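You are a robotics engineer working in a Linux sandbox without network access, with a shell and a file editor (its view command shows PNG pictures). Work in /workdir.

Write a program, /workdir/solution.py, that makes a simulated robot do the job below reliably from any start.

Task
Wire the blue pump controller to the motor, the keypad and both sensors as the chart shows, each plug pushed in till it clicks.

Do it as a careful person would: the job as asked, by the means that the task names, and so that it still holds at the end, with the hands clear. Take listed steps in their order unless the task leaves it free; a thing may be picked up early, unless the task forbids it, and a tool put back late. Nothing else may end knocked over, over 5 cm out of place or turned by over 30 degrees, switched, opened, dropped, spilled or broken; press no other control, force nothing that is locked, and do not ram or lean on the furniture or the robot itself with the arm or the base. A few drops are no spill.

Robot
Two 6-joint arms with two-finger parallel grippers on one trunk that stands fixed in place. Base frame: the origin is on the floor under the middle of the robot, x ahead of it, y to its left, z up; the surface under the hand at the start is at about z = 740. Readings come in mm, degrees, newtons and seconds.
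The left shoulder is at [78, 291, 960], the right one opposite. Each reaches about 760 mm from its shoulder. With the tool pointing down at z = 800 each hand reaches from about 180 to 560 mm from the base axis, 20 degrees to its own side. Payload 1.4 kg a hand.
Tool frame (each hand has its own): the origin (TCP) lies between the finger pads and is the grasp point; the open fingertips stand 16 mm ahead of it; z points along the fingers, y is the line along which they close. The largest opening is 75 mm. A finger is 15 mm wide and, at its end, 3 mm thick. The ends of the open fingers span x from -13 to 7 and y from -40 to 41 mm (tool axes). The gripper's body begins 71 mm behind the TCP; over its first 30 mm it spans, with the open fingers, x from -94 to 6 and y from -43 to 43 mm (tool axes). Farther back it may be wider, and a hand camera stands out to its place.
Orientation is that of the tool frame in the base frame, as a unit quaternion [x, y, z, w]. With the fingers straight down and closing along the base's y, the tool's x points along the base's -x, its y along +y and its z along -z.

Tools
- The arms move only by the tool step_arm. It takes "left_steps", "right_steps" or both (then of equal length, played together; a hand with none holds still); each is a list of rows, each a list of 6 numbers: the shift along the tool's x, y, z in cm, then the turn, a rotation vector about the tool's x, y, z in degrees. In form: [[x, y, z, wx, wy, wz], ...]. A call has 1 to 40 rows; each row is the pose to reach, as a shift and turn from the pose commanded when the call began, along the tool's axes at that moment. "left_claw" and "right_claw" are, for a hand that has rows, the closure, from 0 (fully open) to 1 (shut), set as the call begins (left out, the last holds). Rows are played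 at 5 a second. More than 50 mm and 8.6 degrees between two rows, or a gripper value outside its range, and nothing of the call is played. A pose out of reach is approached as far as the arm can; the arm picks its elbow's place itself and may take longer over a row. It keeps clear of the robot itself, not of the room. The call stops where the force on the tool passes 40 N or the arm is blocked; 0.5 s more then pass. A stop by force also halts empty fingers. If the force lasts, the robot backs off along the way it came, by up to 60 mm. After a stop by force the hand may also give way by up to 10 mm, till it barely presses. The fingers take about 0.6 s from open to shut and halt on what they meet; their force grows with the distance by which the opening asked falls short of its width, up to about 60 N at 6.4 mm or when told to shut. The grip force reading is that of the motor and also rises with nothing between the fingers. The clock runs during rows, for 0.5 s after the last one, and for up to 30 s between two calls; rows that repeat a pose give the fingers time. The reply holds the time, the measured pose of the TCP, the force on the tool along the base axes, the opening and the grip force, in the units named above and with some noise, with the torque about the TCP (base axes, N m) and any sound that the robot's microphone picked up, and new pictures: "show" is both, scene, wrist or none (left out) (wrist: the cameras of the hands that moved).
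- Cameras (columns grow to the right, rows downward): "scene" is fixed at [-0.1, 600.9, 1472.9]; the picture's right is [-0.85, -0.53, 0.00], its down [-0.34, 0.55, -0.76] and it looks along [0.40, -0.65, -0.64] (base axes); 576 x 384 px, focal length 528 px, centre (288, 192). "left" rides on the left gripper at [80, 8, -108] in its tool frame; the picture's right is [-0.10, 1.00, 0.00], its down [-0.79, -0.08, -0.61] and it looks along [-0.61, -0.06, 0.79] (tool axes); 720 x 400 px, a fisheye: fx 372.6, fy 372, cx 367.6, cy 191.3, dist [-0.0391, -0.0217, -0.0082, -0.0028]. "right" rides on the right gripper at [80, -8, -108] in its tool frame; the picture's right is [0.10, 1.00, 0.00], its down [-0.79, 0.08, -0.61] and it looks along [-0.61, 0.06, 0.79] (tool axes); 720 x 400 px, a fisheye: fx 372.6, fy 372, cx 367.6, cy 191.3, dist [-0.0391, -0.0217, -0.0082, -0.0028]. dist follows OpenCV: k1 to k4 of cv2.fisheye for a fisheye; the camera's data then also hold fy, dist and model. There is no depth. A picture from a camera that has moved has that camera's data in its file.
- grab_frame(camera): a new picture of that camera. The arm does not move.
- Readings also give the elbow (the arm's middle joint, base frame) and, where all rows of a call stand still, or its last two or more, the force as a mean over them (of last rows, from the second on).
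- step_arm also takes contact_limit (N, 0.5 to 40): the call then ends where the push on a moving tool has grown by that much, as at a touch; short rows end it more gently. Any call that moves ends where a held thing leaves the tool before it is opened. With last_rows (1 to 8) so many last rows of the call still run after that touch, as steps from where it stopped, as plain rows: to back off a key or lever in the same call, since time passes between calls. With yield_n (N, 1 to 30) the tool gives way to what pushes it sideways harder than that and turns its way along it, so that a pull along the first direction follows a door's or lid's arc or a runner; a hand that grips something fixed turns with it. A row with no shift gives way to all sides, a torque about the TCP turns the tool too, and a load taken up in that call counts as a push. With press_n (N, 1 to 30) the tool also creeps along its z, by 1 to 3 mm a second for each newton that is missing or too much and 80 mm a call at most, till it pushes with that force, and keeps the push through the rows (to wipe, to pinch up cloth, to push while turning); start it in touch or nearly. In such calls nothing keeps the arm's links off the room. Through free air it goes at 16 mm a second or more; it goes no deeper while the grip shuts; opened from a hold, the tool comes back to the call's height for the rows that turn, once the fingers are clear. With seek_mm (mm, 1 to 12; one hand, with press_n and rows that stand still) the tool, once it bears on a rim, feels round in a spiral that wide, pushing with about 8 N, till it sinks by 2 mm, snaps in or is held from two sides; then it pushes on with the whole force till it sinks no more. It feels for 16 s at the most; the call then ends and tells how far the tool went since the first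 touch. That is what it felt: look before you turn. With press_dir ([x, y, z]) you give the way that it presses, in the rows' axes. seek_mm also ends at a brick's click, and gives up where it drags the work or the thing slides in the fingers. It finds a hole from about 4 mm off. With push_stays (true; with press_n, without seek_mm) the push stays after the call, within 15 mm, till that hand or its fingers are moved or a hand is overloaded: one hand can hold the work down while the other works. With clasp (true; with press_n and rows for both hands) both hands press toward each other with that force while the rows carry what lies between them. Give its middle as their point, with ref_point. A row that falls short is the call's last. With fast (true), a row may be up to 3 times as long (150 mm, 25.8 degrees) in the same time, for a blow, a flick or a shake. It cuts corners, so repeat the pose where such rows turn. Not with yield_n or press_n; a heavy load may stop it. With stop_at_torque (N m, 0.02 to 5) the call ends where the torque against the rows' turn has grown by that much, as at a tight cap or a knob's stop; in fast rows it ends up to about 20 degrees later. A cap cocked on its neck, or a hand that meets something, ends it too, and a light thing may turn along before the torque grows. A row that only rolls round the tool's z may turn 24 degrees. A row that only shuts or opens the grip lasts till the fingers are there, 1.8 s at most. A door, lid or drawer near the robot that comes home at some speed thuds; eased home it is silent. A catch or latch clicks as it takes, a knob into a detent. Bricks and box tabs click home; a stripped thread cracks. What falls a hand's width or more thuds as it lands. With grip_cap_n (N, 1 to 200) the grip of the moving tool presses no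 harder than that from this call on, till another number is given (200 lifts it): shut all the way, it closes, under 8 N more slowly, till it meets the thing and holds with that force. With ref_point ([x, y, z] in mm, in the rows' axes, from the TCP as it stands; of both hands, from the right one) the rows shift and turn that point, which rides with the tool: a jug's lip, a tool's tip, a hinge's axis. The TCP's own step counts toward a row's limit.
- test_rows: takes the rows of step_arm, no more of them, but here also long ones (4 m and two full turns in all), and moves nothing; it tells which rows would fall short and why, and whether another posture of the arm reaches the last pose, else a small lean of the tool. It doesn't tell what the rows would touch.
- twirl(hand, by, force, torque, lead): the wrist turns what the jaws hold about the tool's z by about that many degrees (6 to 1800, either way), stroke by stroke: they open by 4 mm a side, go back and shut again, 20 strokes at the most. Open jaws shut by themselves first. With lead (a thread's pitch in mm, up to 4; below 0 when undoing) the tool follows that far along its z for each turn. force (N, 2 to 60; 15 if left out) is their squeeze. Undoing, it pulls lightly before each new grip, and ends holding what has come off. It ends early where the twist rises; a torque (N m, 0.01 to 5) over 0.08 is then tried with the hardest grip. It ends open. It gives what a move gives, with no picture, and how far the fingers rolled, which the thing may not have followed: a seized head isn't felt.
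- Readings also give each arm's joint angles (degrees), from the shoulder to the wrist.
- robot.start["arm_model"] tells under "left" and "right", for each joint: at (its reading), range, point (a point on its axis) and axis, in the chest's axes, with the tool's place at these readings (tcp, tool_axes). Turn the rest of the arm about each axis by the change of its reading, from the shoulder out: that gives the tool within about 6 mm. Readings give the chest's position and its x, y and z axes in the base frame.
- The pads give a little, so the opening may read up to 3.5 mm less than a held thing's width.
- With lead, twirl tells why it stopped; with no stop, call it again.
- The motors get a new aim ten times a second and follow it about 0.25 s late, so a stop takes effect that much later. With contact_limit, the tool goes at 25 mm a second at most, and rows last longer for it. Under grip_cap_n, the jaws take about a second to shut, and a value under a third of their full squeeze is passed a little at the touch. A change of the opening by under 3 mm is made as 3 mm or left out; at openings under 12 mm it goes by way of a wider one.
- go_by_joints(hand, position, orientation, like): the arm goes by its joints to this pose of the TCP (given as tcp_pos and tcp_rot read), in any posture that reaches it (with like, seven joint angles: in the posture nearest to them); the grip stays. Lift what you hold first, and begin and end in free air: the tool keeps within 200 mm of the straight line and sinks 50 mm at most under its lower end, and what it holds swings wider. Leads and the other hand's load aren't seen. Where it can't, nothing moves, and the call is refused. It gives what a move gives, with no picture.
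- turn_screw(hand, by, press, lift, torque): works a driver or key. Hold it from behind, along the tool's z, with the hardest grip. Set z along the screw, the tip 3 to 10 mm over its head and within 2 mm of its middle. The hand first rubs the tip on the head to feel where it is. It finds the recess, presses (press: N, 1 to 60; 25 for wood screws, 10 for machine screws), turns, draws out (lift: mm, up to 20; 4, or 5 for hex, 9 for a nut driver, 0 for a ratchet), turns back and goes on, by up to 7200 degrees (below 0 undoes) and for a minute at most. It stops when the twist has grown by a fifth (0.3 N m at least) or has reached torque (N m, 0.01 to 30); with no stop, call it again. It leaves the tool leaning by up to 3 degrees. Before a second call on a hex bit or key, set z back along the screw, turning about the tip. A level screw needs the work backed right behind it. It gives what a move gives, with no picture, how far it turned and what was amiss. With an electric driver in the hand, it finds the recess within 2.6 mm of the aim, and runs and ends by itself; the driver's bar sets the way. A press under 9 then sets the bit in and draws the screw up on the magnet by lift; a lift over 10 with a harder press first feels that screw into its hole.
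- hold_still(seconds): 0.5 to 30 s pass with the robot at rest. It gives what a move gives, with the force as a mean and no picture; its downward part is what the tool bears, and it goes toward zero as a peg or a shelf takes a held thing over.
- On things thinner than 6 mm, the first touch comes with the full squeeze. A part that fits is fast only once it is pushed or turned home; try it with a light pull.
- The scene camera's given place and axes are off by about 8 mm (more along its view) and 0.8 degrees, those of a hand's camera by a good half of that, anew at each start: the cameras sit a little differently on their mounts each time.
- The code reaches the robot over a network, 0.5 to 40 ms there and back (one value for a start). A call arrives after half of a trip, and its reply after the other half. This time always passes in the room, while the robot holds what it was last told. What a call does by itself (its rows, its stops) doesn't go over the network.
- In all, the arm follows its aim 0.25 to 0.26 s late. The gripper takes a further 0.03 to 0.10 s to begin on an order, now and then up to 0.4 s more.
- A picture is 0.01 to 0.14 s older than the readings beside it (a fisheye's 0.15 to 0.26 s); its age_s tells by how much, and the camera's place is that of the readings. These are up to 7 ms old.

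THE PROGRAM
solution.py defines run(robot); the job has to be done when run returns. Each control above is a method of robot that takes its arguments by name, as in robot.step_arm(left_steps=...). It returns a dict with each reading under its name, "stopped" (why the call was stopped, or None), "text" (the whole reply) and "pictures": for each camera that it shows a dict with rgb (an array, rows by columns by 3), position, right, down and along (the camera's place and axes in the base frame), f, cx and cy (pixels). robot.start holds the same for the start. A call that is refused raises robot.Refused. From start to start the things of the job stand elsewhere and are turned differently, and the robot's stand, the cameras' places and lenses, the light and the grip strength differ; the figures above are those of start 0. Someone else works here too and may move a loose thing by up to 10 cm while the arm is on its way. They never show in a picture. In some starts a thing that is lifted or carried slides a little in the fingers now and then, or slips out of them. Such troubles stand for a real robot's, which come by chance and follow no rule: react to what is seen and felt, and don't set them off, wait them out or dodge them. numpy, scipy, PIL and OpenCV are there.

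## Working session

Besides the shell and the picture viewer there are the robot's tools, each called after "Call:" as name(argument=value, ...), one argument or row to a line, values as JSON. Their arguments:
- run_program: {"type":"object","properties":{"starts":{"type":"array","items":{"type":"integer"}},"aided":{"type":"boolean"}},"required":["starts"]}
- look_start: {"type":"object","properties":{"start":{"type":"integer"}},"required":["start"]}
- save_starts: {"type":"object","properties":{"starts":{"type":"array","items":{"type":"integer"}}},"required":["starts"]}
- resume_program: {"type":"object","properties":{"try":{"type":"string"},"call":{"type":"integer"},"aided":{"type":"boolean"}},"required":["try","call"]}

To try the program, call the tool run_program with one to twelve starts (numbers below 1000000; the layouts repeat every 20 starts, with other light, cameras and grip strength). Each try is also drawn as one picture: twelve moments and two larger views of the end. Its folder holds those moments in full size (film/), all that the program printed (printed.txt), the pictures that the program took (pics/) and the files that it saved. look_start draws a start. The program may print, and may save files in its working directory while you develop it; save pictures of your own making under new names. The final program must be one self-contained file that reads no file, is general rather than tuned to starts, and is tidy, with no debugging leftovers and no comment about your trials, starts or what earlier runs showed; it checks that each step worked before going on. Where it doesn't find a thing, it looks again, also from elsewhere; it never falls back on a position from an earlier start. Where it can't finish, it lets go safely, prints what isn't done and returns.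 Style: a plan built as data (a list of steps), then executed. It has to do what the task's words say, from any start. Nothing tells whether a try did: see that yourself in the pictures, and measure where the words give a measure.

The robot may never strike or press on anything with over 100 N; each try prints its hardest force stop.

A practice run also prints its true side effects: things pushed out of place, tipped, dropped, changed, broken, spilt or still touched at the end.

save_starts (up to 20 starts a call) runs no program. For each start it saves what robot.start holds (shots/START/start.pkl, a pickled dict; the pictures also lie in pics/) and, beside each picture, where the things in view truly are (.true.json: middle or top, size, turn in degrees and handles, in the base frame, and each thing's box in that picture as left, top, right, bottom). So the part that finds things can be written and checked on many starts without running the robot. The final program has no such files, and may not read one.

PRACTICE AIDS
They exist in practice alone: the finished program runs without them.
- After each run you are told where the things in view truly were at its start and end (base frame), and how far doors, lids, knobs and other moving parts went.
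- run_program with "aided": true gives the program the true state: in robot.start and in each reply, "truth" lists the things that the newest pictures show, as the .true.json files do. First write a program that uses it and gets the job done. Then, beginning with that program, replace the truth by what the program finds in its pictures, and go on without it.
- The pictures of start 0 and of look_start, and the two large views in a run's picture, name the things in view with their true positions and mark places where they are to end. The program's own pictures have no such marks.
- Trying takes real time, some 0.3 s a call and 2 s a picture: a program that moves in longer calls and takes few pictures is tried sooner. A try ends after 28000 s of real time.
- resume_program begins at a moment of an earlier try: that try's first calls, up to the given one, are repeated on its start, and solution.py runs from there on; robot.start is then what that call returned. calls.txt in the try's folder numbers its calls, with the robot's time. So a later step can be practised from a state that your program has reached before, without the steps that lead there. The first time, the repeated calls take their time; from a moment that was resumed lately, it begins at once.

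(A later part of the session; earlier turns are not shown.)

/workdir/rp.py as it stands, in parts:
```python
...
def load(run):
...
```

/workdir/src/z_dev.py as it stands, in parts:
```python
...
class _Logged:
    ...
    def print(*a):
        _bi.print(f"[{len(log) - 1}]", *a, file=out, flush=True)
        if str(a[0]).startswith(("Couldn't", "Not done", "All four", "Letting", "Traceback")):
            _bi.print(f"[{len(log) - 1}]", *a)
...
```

Call:
run_program(
  starts=[1019,1020,1021,1022,1023,1024,1025,1026],
)

```text
start 1019: the program ran to its end; ended at 621 s after 237 calls; force stops 0; side effects: none; picture: runs/045_start1019/film.png
truly, at the start (base frame, mm): red lead middle [283.0, 41.0, 742.0]; red plug middle [316.0, -87.0, 748.0], turned -156.0 degrees; red plug middle [357.0, -70.0, 748.0], turned -156.0 degrees; yellow lead middle [428.0, 57.0, 743.0]; yellow plug middle [404.0, -49.0, 747.0], turned 179.0 degrees; yellow plug middle [448.0, -50.0, 747.0], turned 179.0 degrees; blue lead middle [394.0, -389.0, 743.0]; blue plug middle [376.0, -284.0, 747.0], turned -2.0 degrees; blue plug middle [420.0, -285.0, 747.0], turned -2.0 degrees; white lead middle [342.0, -333.0, 742.0]; white plug middle [327.0, -202.0, 747.0], turned -3.0 degrees; white plug middle [371.0, -205.0, 747.0], turned -3.0 degrees
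truly, at the end (base frame, mm): red lead middle [369.0, 67.0, 763.0]; red plug middle [475.0, -76.0, 785.0], turned -90.0 degrees; red plug middle [475.0, 210.0, 785.0], turned -90.0 degrees; yellow lead middle [374.0, 31.0, 763.0]; yellow plug middle [475.0, -28.0, 785.0], turned -90.0 degrees; yellow plug middle [475.0, 90.0, 785.0], turned -90.0 degrees; blue lead middle [374.0, -232.0, 763.0]; blue plug middle [474.0, -172.0, 785.0], turned -90.0 degrees; blue plug middle [474.0, -290.0, 785.0], turned -90.0 degrees; white lead middle [370.0, -267.0, 763.0]; white plug middle [474.0, -124.0, 785.0], turned -90.0 degrees; white plug middle [474.0, -410.0, 785.0], turned -90.0 degrees
All four leads are plugged in.

start 1020: the program ran to its end; ended at 573 s after 217 calls; force stops 0; side effects: none; picture: runs/045_start1020/film.png
truly, at the start (base frame, mm): red lead middle [351.0, 233.0, 742.0]; red plug middle [323.0, 103.0, 748.0], turned 177.0 degrees; red plug middle [367.0, 101.0, 748.0], turned 177.0 degrees; yellow lead middle [426.0, 293.0, 743.0]; yellow plug middle [422.0, 184.0, 747.0], turned -170.0 degrees; yellow plug middle [465.0, 192.0, 747.0], turned -170.0 degrees; blue lead middle [426.0, -41.0, 743.0]; blue plug middle [421.0, 66.0, 747.0], turned -9.0 degrees; blue plug middle [465.0, 59.0, 747.0], turned -10.0 degrees; white lead middle [455.0, -206.0, 743.0]; white plug middle [421.0, -78.0, 747.0], turned 6.0 degrees; white plug middle [465.0, -74.0, 747.0], turned 5.0 degrees
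truly, at the end (base frame, mm): red lead middle [419.0, 217.0, 762.0]; red plug middle [525.0, 74.0, 785.0], turned -90.0 degrees; red plug middle [525.0, 360.0, 785.0], turned -90.0 degrees; yellow lead middle [424.0, 181.0, 763.0]; yellow plug middle [526.0, 122.0, 785.0], turned -90.0 degrees; yellow plug middle [526.0, 240.0, 785.0], turned -90.0 degrees; blue lead middle [424.0, -81.0, 763.0]; blue plug middle [524.0, -22.0, 785.0], turned -90.0 degrees; blue plug middle [524.0, -140.0, 785.0], turned -90.0 degrees; white lead middle [425.0, -115.0, 767.0]; white plug middle [523.0, 26.0, 786.0], turned -90.0 degrees; white plug middle [524.0, -260.0, 785.0], turned -90.0 degrees
All four leads are plugged in.

start 1021: the program ran to its end; ended at 544 s after 204 calls; force stops 0; side effects: none; picture: runs/045_start1021/film.png
truly, at the start (base frame, mm): red lead middle [257.0, 322.0, 741.0]; red plug middle [309.0, 200.0, 748.0], turned -147.0 degrees; red plug middle [346.0, 224.0, 748.0], turned -147.0 degrees; yellow lead middle [498.0, 180.0, 743.0]; yellow plug middle [436.0, 94.0, 747.0], turned 151.0 degrees; yellow plug middle [474.0, 72.0, 747.0], turned 151.0 degrees; blue lead middle [406.0, -157.0, 743.0]; blue plug middle [398.0, -50.0, 747.0], turned -7.0 degrees; blue plug middle [442.0, -56.0, 747.0], turned -7.0 degrees; white lead middle [320.0, -84.0, 742.0]; white plug middle [293.0, 45.0, 747.0], turned 2.0 degrees; white plug middle [337.0, 47.0, 747.0], turned 2.0 degrees
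truly, at the end (base frame, mm): red lead middle [419.0, 216.0, 762.0]; red plug middle [525.0, 74.0, 785.0], turned -90.0 degrees; red plug middle [525.0, 360.0, 785.0], turned -90.0 degrees; yellow lead middle [424.0, 176.0, 763.0]; yellow plug middle [525.0, 122.0, 785.0], turned -90.0 degrees; yellow plug middle [525.0, 240.0, 785.0], turned -90.0 degrees; blue lead middle [424.0, -81.0, 763.0]; blue plug middle [524.0, -22.0, 785.0], turned -90.0 degrees; blue plug middle [524.0, -140.0, 785.0], turned -90.0 degrees; white lead middle [420.0, -117.0, 763.0]; white plug middle [524.0, 26.0, 785.0], turned -90.0 degrees; white plug middle [524.0, -260.0, 785.0], turned -90.0 degrees
All four leads are plugged in.

start 1022: the program ran to its end; ended at 585 s after 220 calls; force stops 0; side effects: none; picture: runs/045_start1022/film.png
truly, at the start (base frame, mm): red lead middle [392.0, 304.0, 742.0]; red plug middle [333.0, 185.0, 748.0], turned 163.0 degrees; red plug middle [375.0, 172.0, 748.0], turned 163.0 degrees; yellow lead middle [463.0, 238.0, 743.0]; yellow plug middle [428.0, 135.0, 747.0], turned 172.0 degrees; yellow plug middle [471.0, 129.0, 747.0], turned 172.0 degrees; blue lead middle [457.0, -73.0, 743.0]; blue plug middle [439.0, 32.0, 747.0], turned -2.0 degrees; blue plug middle [483.0, 31.0, 747.0], turned -2.0 degrees; white lead middle [360.0, -35.0, 742.0]; white plug middle [311.0, 87.0, 747.0], turned 12.0 degrees; white plug middle [354.0, 97.0, 747.0], turned 12.0 degrees
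truly, at the end (base frame, mm): red lead middle [420.0, 266.0, 763.0]; red plug middle [525.0, 124.0, 785.0], turned -90.0 degrees; red plug middle [525.0, 410.0, 785.0], turned -90.0 degrees; yellow lead middle [424.0, 231.0, 764.0]; yellow plug middle [526.0, 172.0, 785.0], turned -90.0 degrees; yellow plug middle [525.0, 290.0, 785.0], turned -90.0 degrees; blue lead middle [424.0, -31.0, 763.0]; blue plug middle [524.0, 28.0, 785.0], turned -90.0 degrees; blue plug middle [524.0, -90.0, 785.0], turned -90.0 degrees; white lead middle [420.0, -67.0, 763.0]; white plug middle [524.0, 76.0, 785.0], turned -90.0 degrees; white plug middle [524.0, -210.0, 785.0], turned -90.0 degrees
All four leads are plugged in.

start 1023: the program ran to its end; ended at 601 s after 228 calls; force stops 0; side effects: none; picture: runs/045_start1023/film.png
truly, at the start (base frame, mm): red lead middle [222.0, 62.0, 742.0]; red plug middle [240.0, -69.0, 748.0], turned -163.0 degrees; red plug middle [282.0, -56.0, 748.0], turned -163.0 degrees; yellow lead middle [459.0, 254.0, 743.0]; yellow plug middle [406.0, 165.0, 747.0], turned 150.0 degrees; yellow plug middle [445.0, 143.0, 747.0], turned 150.0 degrees; blue lead middle [447.0, -107.0, 743.0]; blue plug middle [417.0, -4.0, 747.0], turned 4.0 degrees; blue plug middle [461.0, 0.0, 747.0], turned 4.0 degrees; white lead middle [219.0, -272.0, 742.0]; white plug middle [252.0, -144.0, 747.0], turned -24.0 degrees; white plug middle [292.0, -162.0, 747.0], turned -24.0 degrees
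truly, at the end (base frame, mm): red lead middle [369.0, 116.0, 762.0]; red plug middle [475.0, -26.0, 785.0], turned -90.0 degrees; red plug middle [475.0, 260.0, 785.0], turned -90.0 degrees; yellow lead middle [375.0, 71.0, 763.0]; yellow plug middle [475.0, 22.0, 785.0], turned -90.0 degrees; yellow plug middle [476.0, 140.0, 785.0], turned -90.0 degrees; blue lead middle [374.0, -181.0, 764.0]; blue plug middle [474.0, -122.0, 785.0], turned -90.0 degrees; blue plug middle [474.0, -240.0, 785.0], turned -90.0 degrees; white lead middle [370.0, -217.0, 763.0]; white plug middle [474.0, -74.0, 785.0], turned -90.0 degrees; white plug middle [474.0, -360.0, 785.0], turned -90.0 degrees
All four leads are plugged in.

start 1024: the program ran to its end; ended at 547 s after 207 calls; force stops 0; side effects: none; picture: runs/045_start1024/film.png
truly, at the start (base frame, mm): red lead middle [329.0, 218.0, 744.0]; red plug middle [257.0, 105.0, 748.0], turned 156.0 degrees; red plug middle [297.0, 89.0, 749.0], turned 159.0 degrees; yellow lead middle [348.0, 112.0, 743.0]; yellow plug middle [338.0, 4.0, 747.0], turned -173.0 degrees; yellow plug middle [381.0, 9.0, 747.0], turned -174.0 degrees; blue lead middle [447.0, -262.0, 743.0]; blue plug middle [388.0, -172.0, 747.0], turned 22.0 degrees; blue plug middle [428.0, -156.0, 747.0], turned 22.0 degrees; white lead middle [342.0, -218.0, 742.0]; white plug middle [276.0, -104.0, 747.0], turned 21.0 degrees; white plug middle [317.0, -89.0, 747.0], turned 21.0 degrees
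truly, at the end (base frame, mm): red lead middle [369.0, 116.0, 762.0]; red plug middle [475.0, -26.0, 785.0], turned -90.0 degrees; red plug middle [475.0, 260.0, 785.0], turned -90.0 degrees; yellow lead middle [374.0, 81.0, 763.0]; yellow plug middle [476.0, 22.0, 785.0], turned -90.0 degrees; yellow plug middle [475.0, 140.0, 785.0], turned -90.0 degrees; blue lead middle [374.0, -181.0, 763.0]; blue plug middle [474.0, -122.0, 784.0], turned -90.0 degrees; blue plug middle [474.0, -240.0, 785.0], turned -90.0 degrees; white lead middle [370.0, -217.0, 763.0]; white plug middle [474.0, -74.0, 785.0], turned -90.0 degrees; white plug middle [474.0, -360.0, 785.0], turned -90.0 degrees
All four leads are plugged in.

start 1025: the program ran to its end; ended at 560 s after 210 calls; force stops 0; side effects: none; picture: runs/045_start1025/film.png
truly, at the start (base frame, mm): red lead middle [331.0, 247.0, 743.0]; red plug middle [310.0, 112.0, 748.0], turned 179.0 degrees; red plug middle [351.0, 119.0, 748.0], turned 179.0 degrees; yellow lead middle [395.0, 198.0, 744.0]; yellow plug middle [423.0, 94.0, 747.0], turned -155.0 degrees; yellow plug middle [463.0, 111.0, 747.0], turned -153.0 degrees; blue lead middle [413.0, -183.0, 743.0]; blue plug middle [409.0, -76.0, 747.0], turned -10.0 degrees; blue plug middle [452.0, -83.0, 747.0], turned -10.0 degrees; white lead middle [309.0, -129.0, 742.0]; white plug middle [311.0, 3.0, 747.0], turned -11.0 degrees; white plug middle [355.0, -6.0, 747.0], turned -11.0 degrees
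truly, at the end (base frame, mm): red lead middle [423.0, 163.0, 762.0]; red plug middle [525.0, 24.0, 785.0], turned -90.0 degrees; red plug middle [525.0, 310.0, 785.0], turned -90.0 degrees; yellow lead middle [431.0, 157.0, 766.0]; yellow plug middle [525.0, 72.0, 785.0], turned -90.0 degrees; yellow plug middle [525.0, 190.0, 785.0], turned -90.0 degrees; blue lead middle [424.0, -131.0, 763.0]; blue plug middle [524.0, -72.0, 785.0], turned -90.0 degrees; blue plug middle [524.0, -190.0, 785.0], turned -90.0 degrees; white lead middle [419.0, -166.0, 764.0]; white plug middle [524.0, -24.0, 785.0], turned -90.0 degrees; white plug middle [523.0, -310.0, 786.0], turned -91.0 degrees
All four leads are plugged in.

start 1026: the program ran to its end; ended at 609 s after 226 calls; force stops 0; side effects: none; picture: runs/045_start1026/film.png
truly, at the start (base frame, mm): red lead middle [354.0, 340.0, 742.0]; red plug middle [277.0, 230.0, 748.0], turned 155.0 degrees; red plug middle [317.0, 212.0, 748.0], turned 155.0 degrees; yellow lead middle [421.0, 139.0, 743.0]; yellow plug middle [356.0, 52.0, 747.0], turned 154.0 degrees; yellow plug middle [395.0, 33.0, 747.0], turned 154.0 degrees; blue lead middle [455.0, -208.0, 743.0]; blue plug middle [399.0, -124.0, 747.0], turned 33.0 degrees; blue plug middle [436.0, -100.0, 747.0], turned 33.0 degrees; white lead middle [275.0, -242.0, 742.0]; white plug middle [259.0, -111.0, 747.0], turned -2.0 degrees; white plug middle [303.0, -113.0, 747.0], turned -3.0 degrees
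truly, at the end (base frame, mm): red lead middle [369.0, 217.0, 762.0]; red plug middle [475.0, 74.0, 785.0], turned -90.0 degrees; red plug middle [475.0, 360.0, 785.0], turned -90.0 degrees; yellow lead middle [374.0, 183.0, 764.0]; yellow plug middle [476.0, 122.0, 785.0], turned -90.0 degrees; yellow plug middle [475.0, 240.0, 785.0], turned -90.0 degrees; blue lead middle [375.0, -71.0, 762.0]; blue plug middle [474.0, -22.0, 784.0], turned -90.0 degrees; blue plug middle [474.0, -140.0, 785.0], turned -90.0 degrees; white lead middle [369.0, -117.0, 762.0]; white plug middle [474.0, 26.0, 784.0], turned -90.0 degrees; white plug middle [474.0, -260.0, 785.0], turned -90.0 degrees
All four leads are plugged in.
```

```bash
cd /workdir && md5sum solution.py && ls runs/044_start1007 && sed -n 24,34p runs/044_start1007/calls.txt | cut -c1-260; for d in runs/044_* runs/045_*; do echo $d "snap/click:" $(grep -ci "snap\|click" $d/calls.txt) "thud/crack:" $(grep -ci "thud\|crack" $d/calls.txt) "|" $(cat $d/printed.txt | tr '\n' ';'); done
```

```text
88f3e0b580dc967bae77fbef0b13af5a  solution.py
calls.txt
film
film.png
pics
printed.txt
solution.py
24 85.0 s step_arm
25 86.7 s step_arm
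26 87.6 s step_arm
27 88.5 s step_arm
28 89.4 s step_arm
29 91.8 s step_arm
30 94.1 s step_arm
31 96.4 s step_arm
32 98.7 s step_arm
33 100.0 s step_arm
34 101.6 s step_arm
runs/044_start1007 snap/click: 0 thud/crack: 0 | All four leads are plugged in.;
runs/044_start1008 snap/click: 0 thud/crack: 0 | All four leads are plugged in.;
runs/044_start1009 snap/click: 0 thud/crack: 0 | All four leads are plugged in.;
runs/044_start1010 snap/click: 0 thud/crack: 0 | All four leads are plugged in.;
runs/044_start1011 snap/click: 0 thud/crack: 0 | All four leads are plugged in.;
runs/044_start1012 snap/click: 0 thud/crack: 0 | All four leads are plugged in.;
runs/044_start1013 snap/click: 0 thud/crack: 0 | All four leads are plugged in.;
runs/044_start1014 snap/click: 0 thud/crack: 0 | All four leads are plugged in.;
runs/044_start1015 snap/click: 0 thud/crack: 0 | All four leads are plugged in.;
runs/044_start1016 snap/click: 0 thud/crack: 0 | All four leads are plugged in.;
runs/044_start1017 snap/click: 0 thud/crack: 0 | All four leads are plugged in.;
runs/044_start1018 snap/click: 0 thud/crack: 0 | All four leads are plugged in.;
runs/045_start1019 snap/click: 0 thud/crack: 0 | All four leads are plugged in.;
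runs/045_start1020 snap/click: 0 thud/crack: 0 | All four leads are plugged in.;
runs/045_start1021 snap/click: 0 thud/crack: 0 | All four leads are plugged in.;
runs/045_start1022 snap/click: 0 thud/crack: 0 | All four leads are plugged in.;
runs/045_start1023 snap/click: 0 thud/crack: 0 | All four leads are plugged in.;
runs/045_start1024 snap/click: 0 thud/crack: 0 | All four leads are plugged in.;
runs/045_start1025 snap/click: 0 thud/crack: 0 | All four leads are plugged in.;
runs/045_start1026 snap/click: 0 thud/crack: 0 | All four leads are plugged in.;
```

```bash
cd /workdir && cat > t57.py <<'EOF'
import glob,re,pickle,numpy as np
from collections import Counter
before,at,end=Counter(),Counter(),Counter()
for d in sorted(glob.glob('runs/042_*')+glob.glob('runs/043_*')):
    log=pickle.load(open(d+'/log.pkl','rb'))
    heard=Counter(r.get('heard') for _,_,r in log if r.get('heard'))
    last={}
    for _,_,r in log:
        for t in r.get('truth',[]):
            if t['name']=='white plug' and t['centre'][2]>780: last[round(t['centre'][1]/30)]=t['centre']
    print(d,dict(heard))
EOF
python3 t57.py
for d in runs/043_start111 runs/042_start103 runs/042_start100; do echo $d; awk '/STEP plug the white lead into the flow/{f=1} /STEP put the other white/{f=0} f' $d/out.txt | grep "stroke\|check" | cut -c1-220; done
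```

```text
runs/042_start100 {'snap': 8}
runs/042_start101 {'snap': 8}
runs/042_start102 {'snap': 8}
runs/042_start103 {'snap': 8}
runs/042_start104 {'snap': 8}
runs/042_start105 {'snap': 8}
runs/042_start106 {'snap': 8}
runs/042_start107 {'snap': 8}
runs/042_start108 {'snap': 8}
runs/042_start109 {'snap': 8}
runs/043_start110 {'snap': 8}
runs/043_start111 {'snap': 8}
runs/043_start112 {'snap': 8}
runs/043_start113 {'snap': 8}
runs/043_start114 {'snap': 8}
runs/043_start115 {'snap': 8}
runs/043_start116 {'snap': 8}
runs/043_start117 {'snap': 8}
runs/043_start118 {'snap': 8}
runs/043_start119 {'snap': 8}
runs/043_start111
[29] stroke 14 (0, 0, 0) [5.92 0.   0.13] [-0.1  -0.39  0.1 ] None 13.0 ([518.0, -360.0, 784.0], -90.0, 92)
[30] stroke 18 (0, 0, 0, 0, 0) [ 6.64 -0.03  0.07] [ 0.03 -0.27 -0.07] None 13.0 ([519.0, -360.0, 784.0], -90.0, 92)
[31] stroke 22 (0, 0, 0, 0, 0) [11.07 -0.04  0.28] [ 0.09 -1.    0.04] snap 13.0 ([523.0, -360.0, 784.0], -90.0, 93)
[32] stroke 22 (0, 0) [11.21 -0.38  0.04] [ 0.12 -0.27 -0.01] None 13.0 ([523.0, -360.0, 784.0], -90.0, 92)
[35] check flow sensor white 1.7 0.98
runs/042_start103
[31] stroke 14 (0, 0, 0) [ 4.45 -0.08  0.08] [ 0.19 -0.26  0.13] None 12.9 ([466.0, -360.0, 785.0], -90.0, 91)
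[32] stroke 18 (0, 0, 0, 0, 0) [11.4  -0.84  0.3 ] [ 0.19 -1.42  0.03] snap 12.9 ([473.0, -360.0, 784.0], -90.0, 92)
[33] stroke 22 (0, 0) [11.26 -0.18  0.19] [ 0.15 -0.98 -0.11] None 12.9 ([473.0, -360.0, 784.0], -90.0, 91)
[36] check flow sensor white 1.7 0.16
runs/042_start100
[29] stroke 14 (0, 0, 0) [4.73 0.3  0.46] [ 0.03 -0.18 -0.14] None 13.0 ([517.0, -260.0, 785.0], -90.0, 90)
[30] stroke 18 (0, 0, 0, 0, 0) [7.13 0.9  0.7 ] [ 0.16 -0.59 -0.08] None 13.0 ([519.0, -260.0, 785.0], -90.0, 90)
[31] stroke 22 (0, 0, 0, 0, 0) [11.57  0.72  0.8 ] [ 0.02 -1.19 -0.11] snap 13.0 ([524.0, -260.0, 785.0], -90.0, 91)
[32] stroke 22 (0, 0) [11.66  0.97  0.65] [ 0.01 -0.27 -0.06] None 13.0 ([524.0, -260.0, 785.0], -90.0, 90)
[35] check flow sensor white 1.7 -0.34
```

View /workdir/runs/045_start1025/film.png

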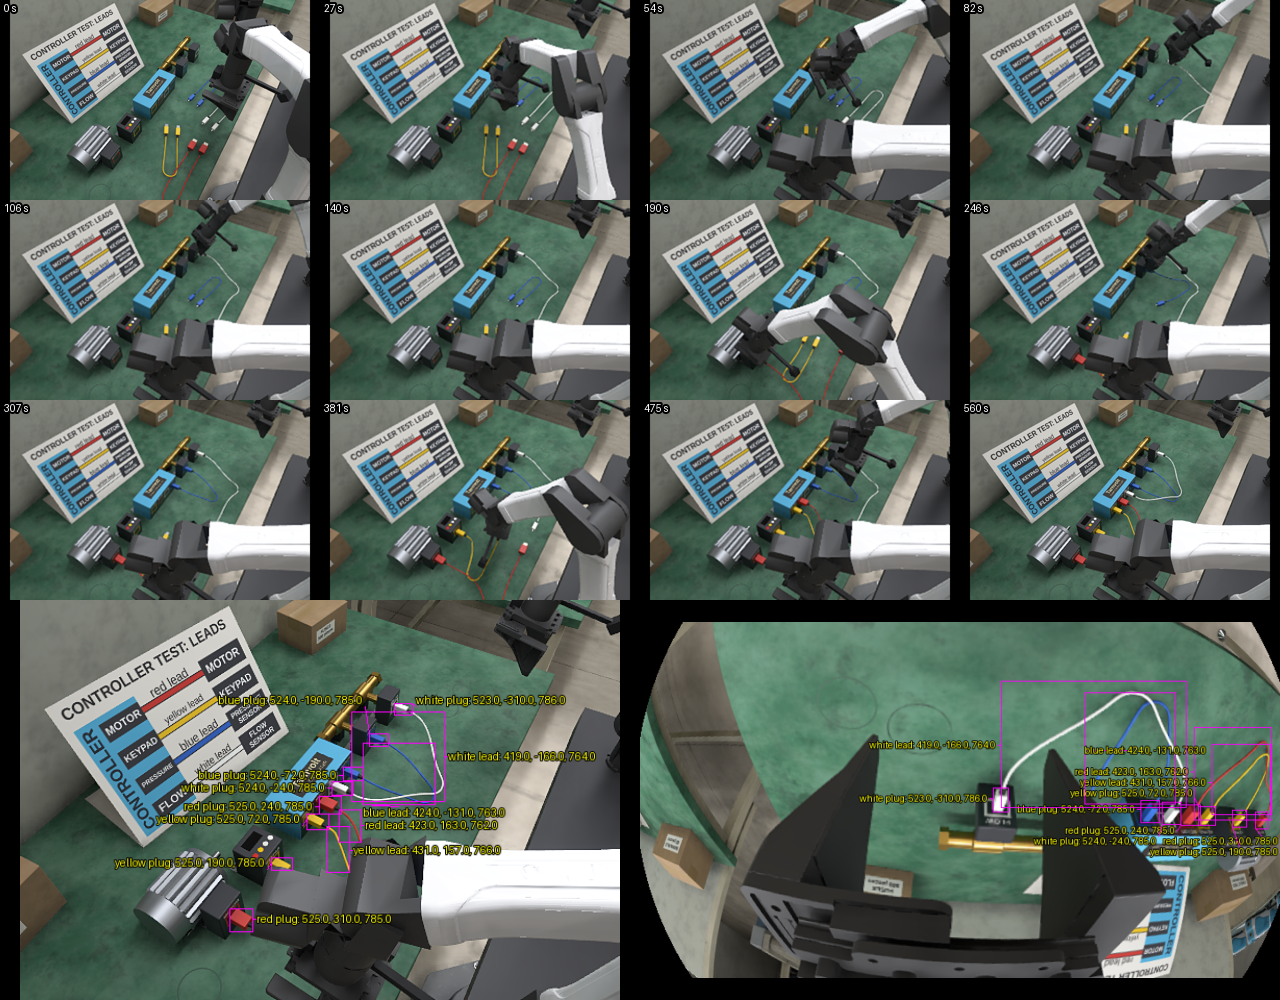

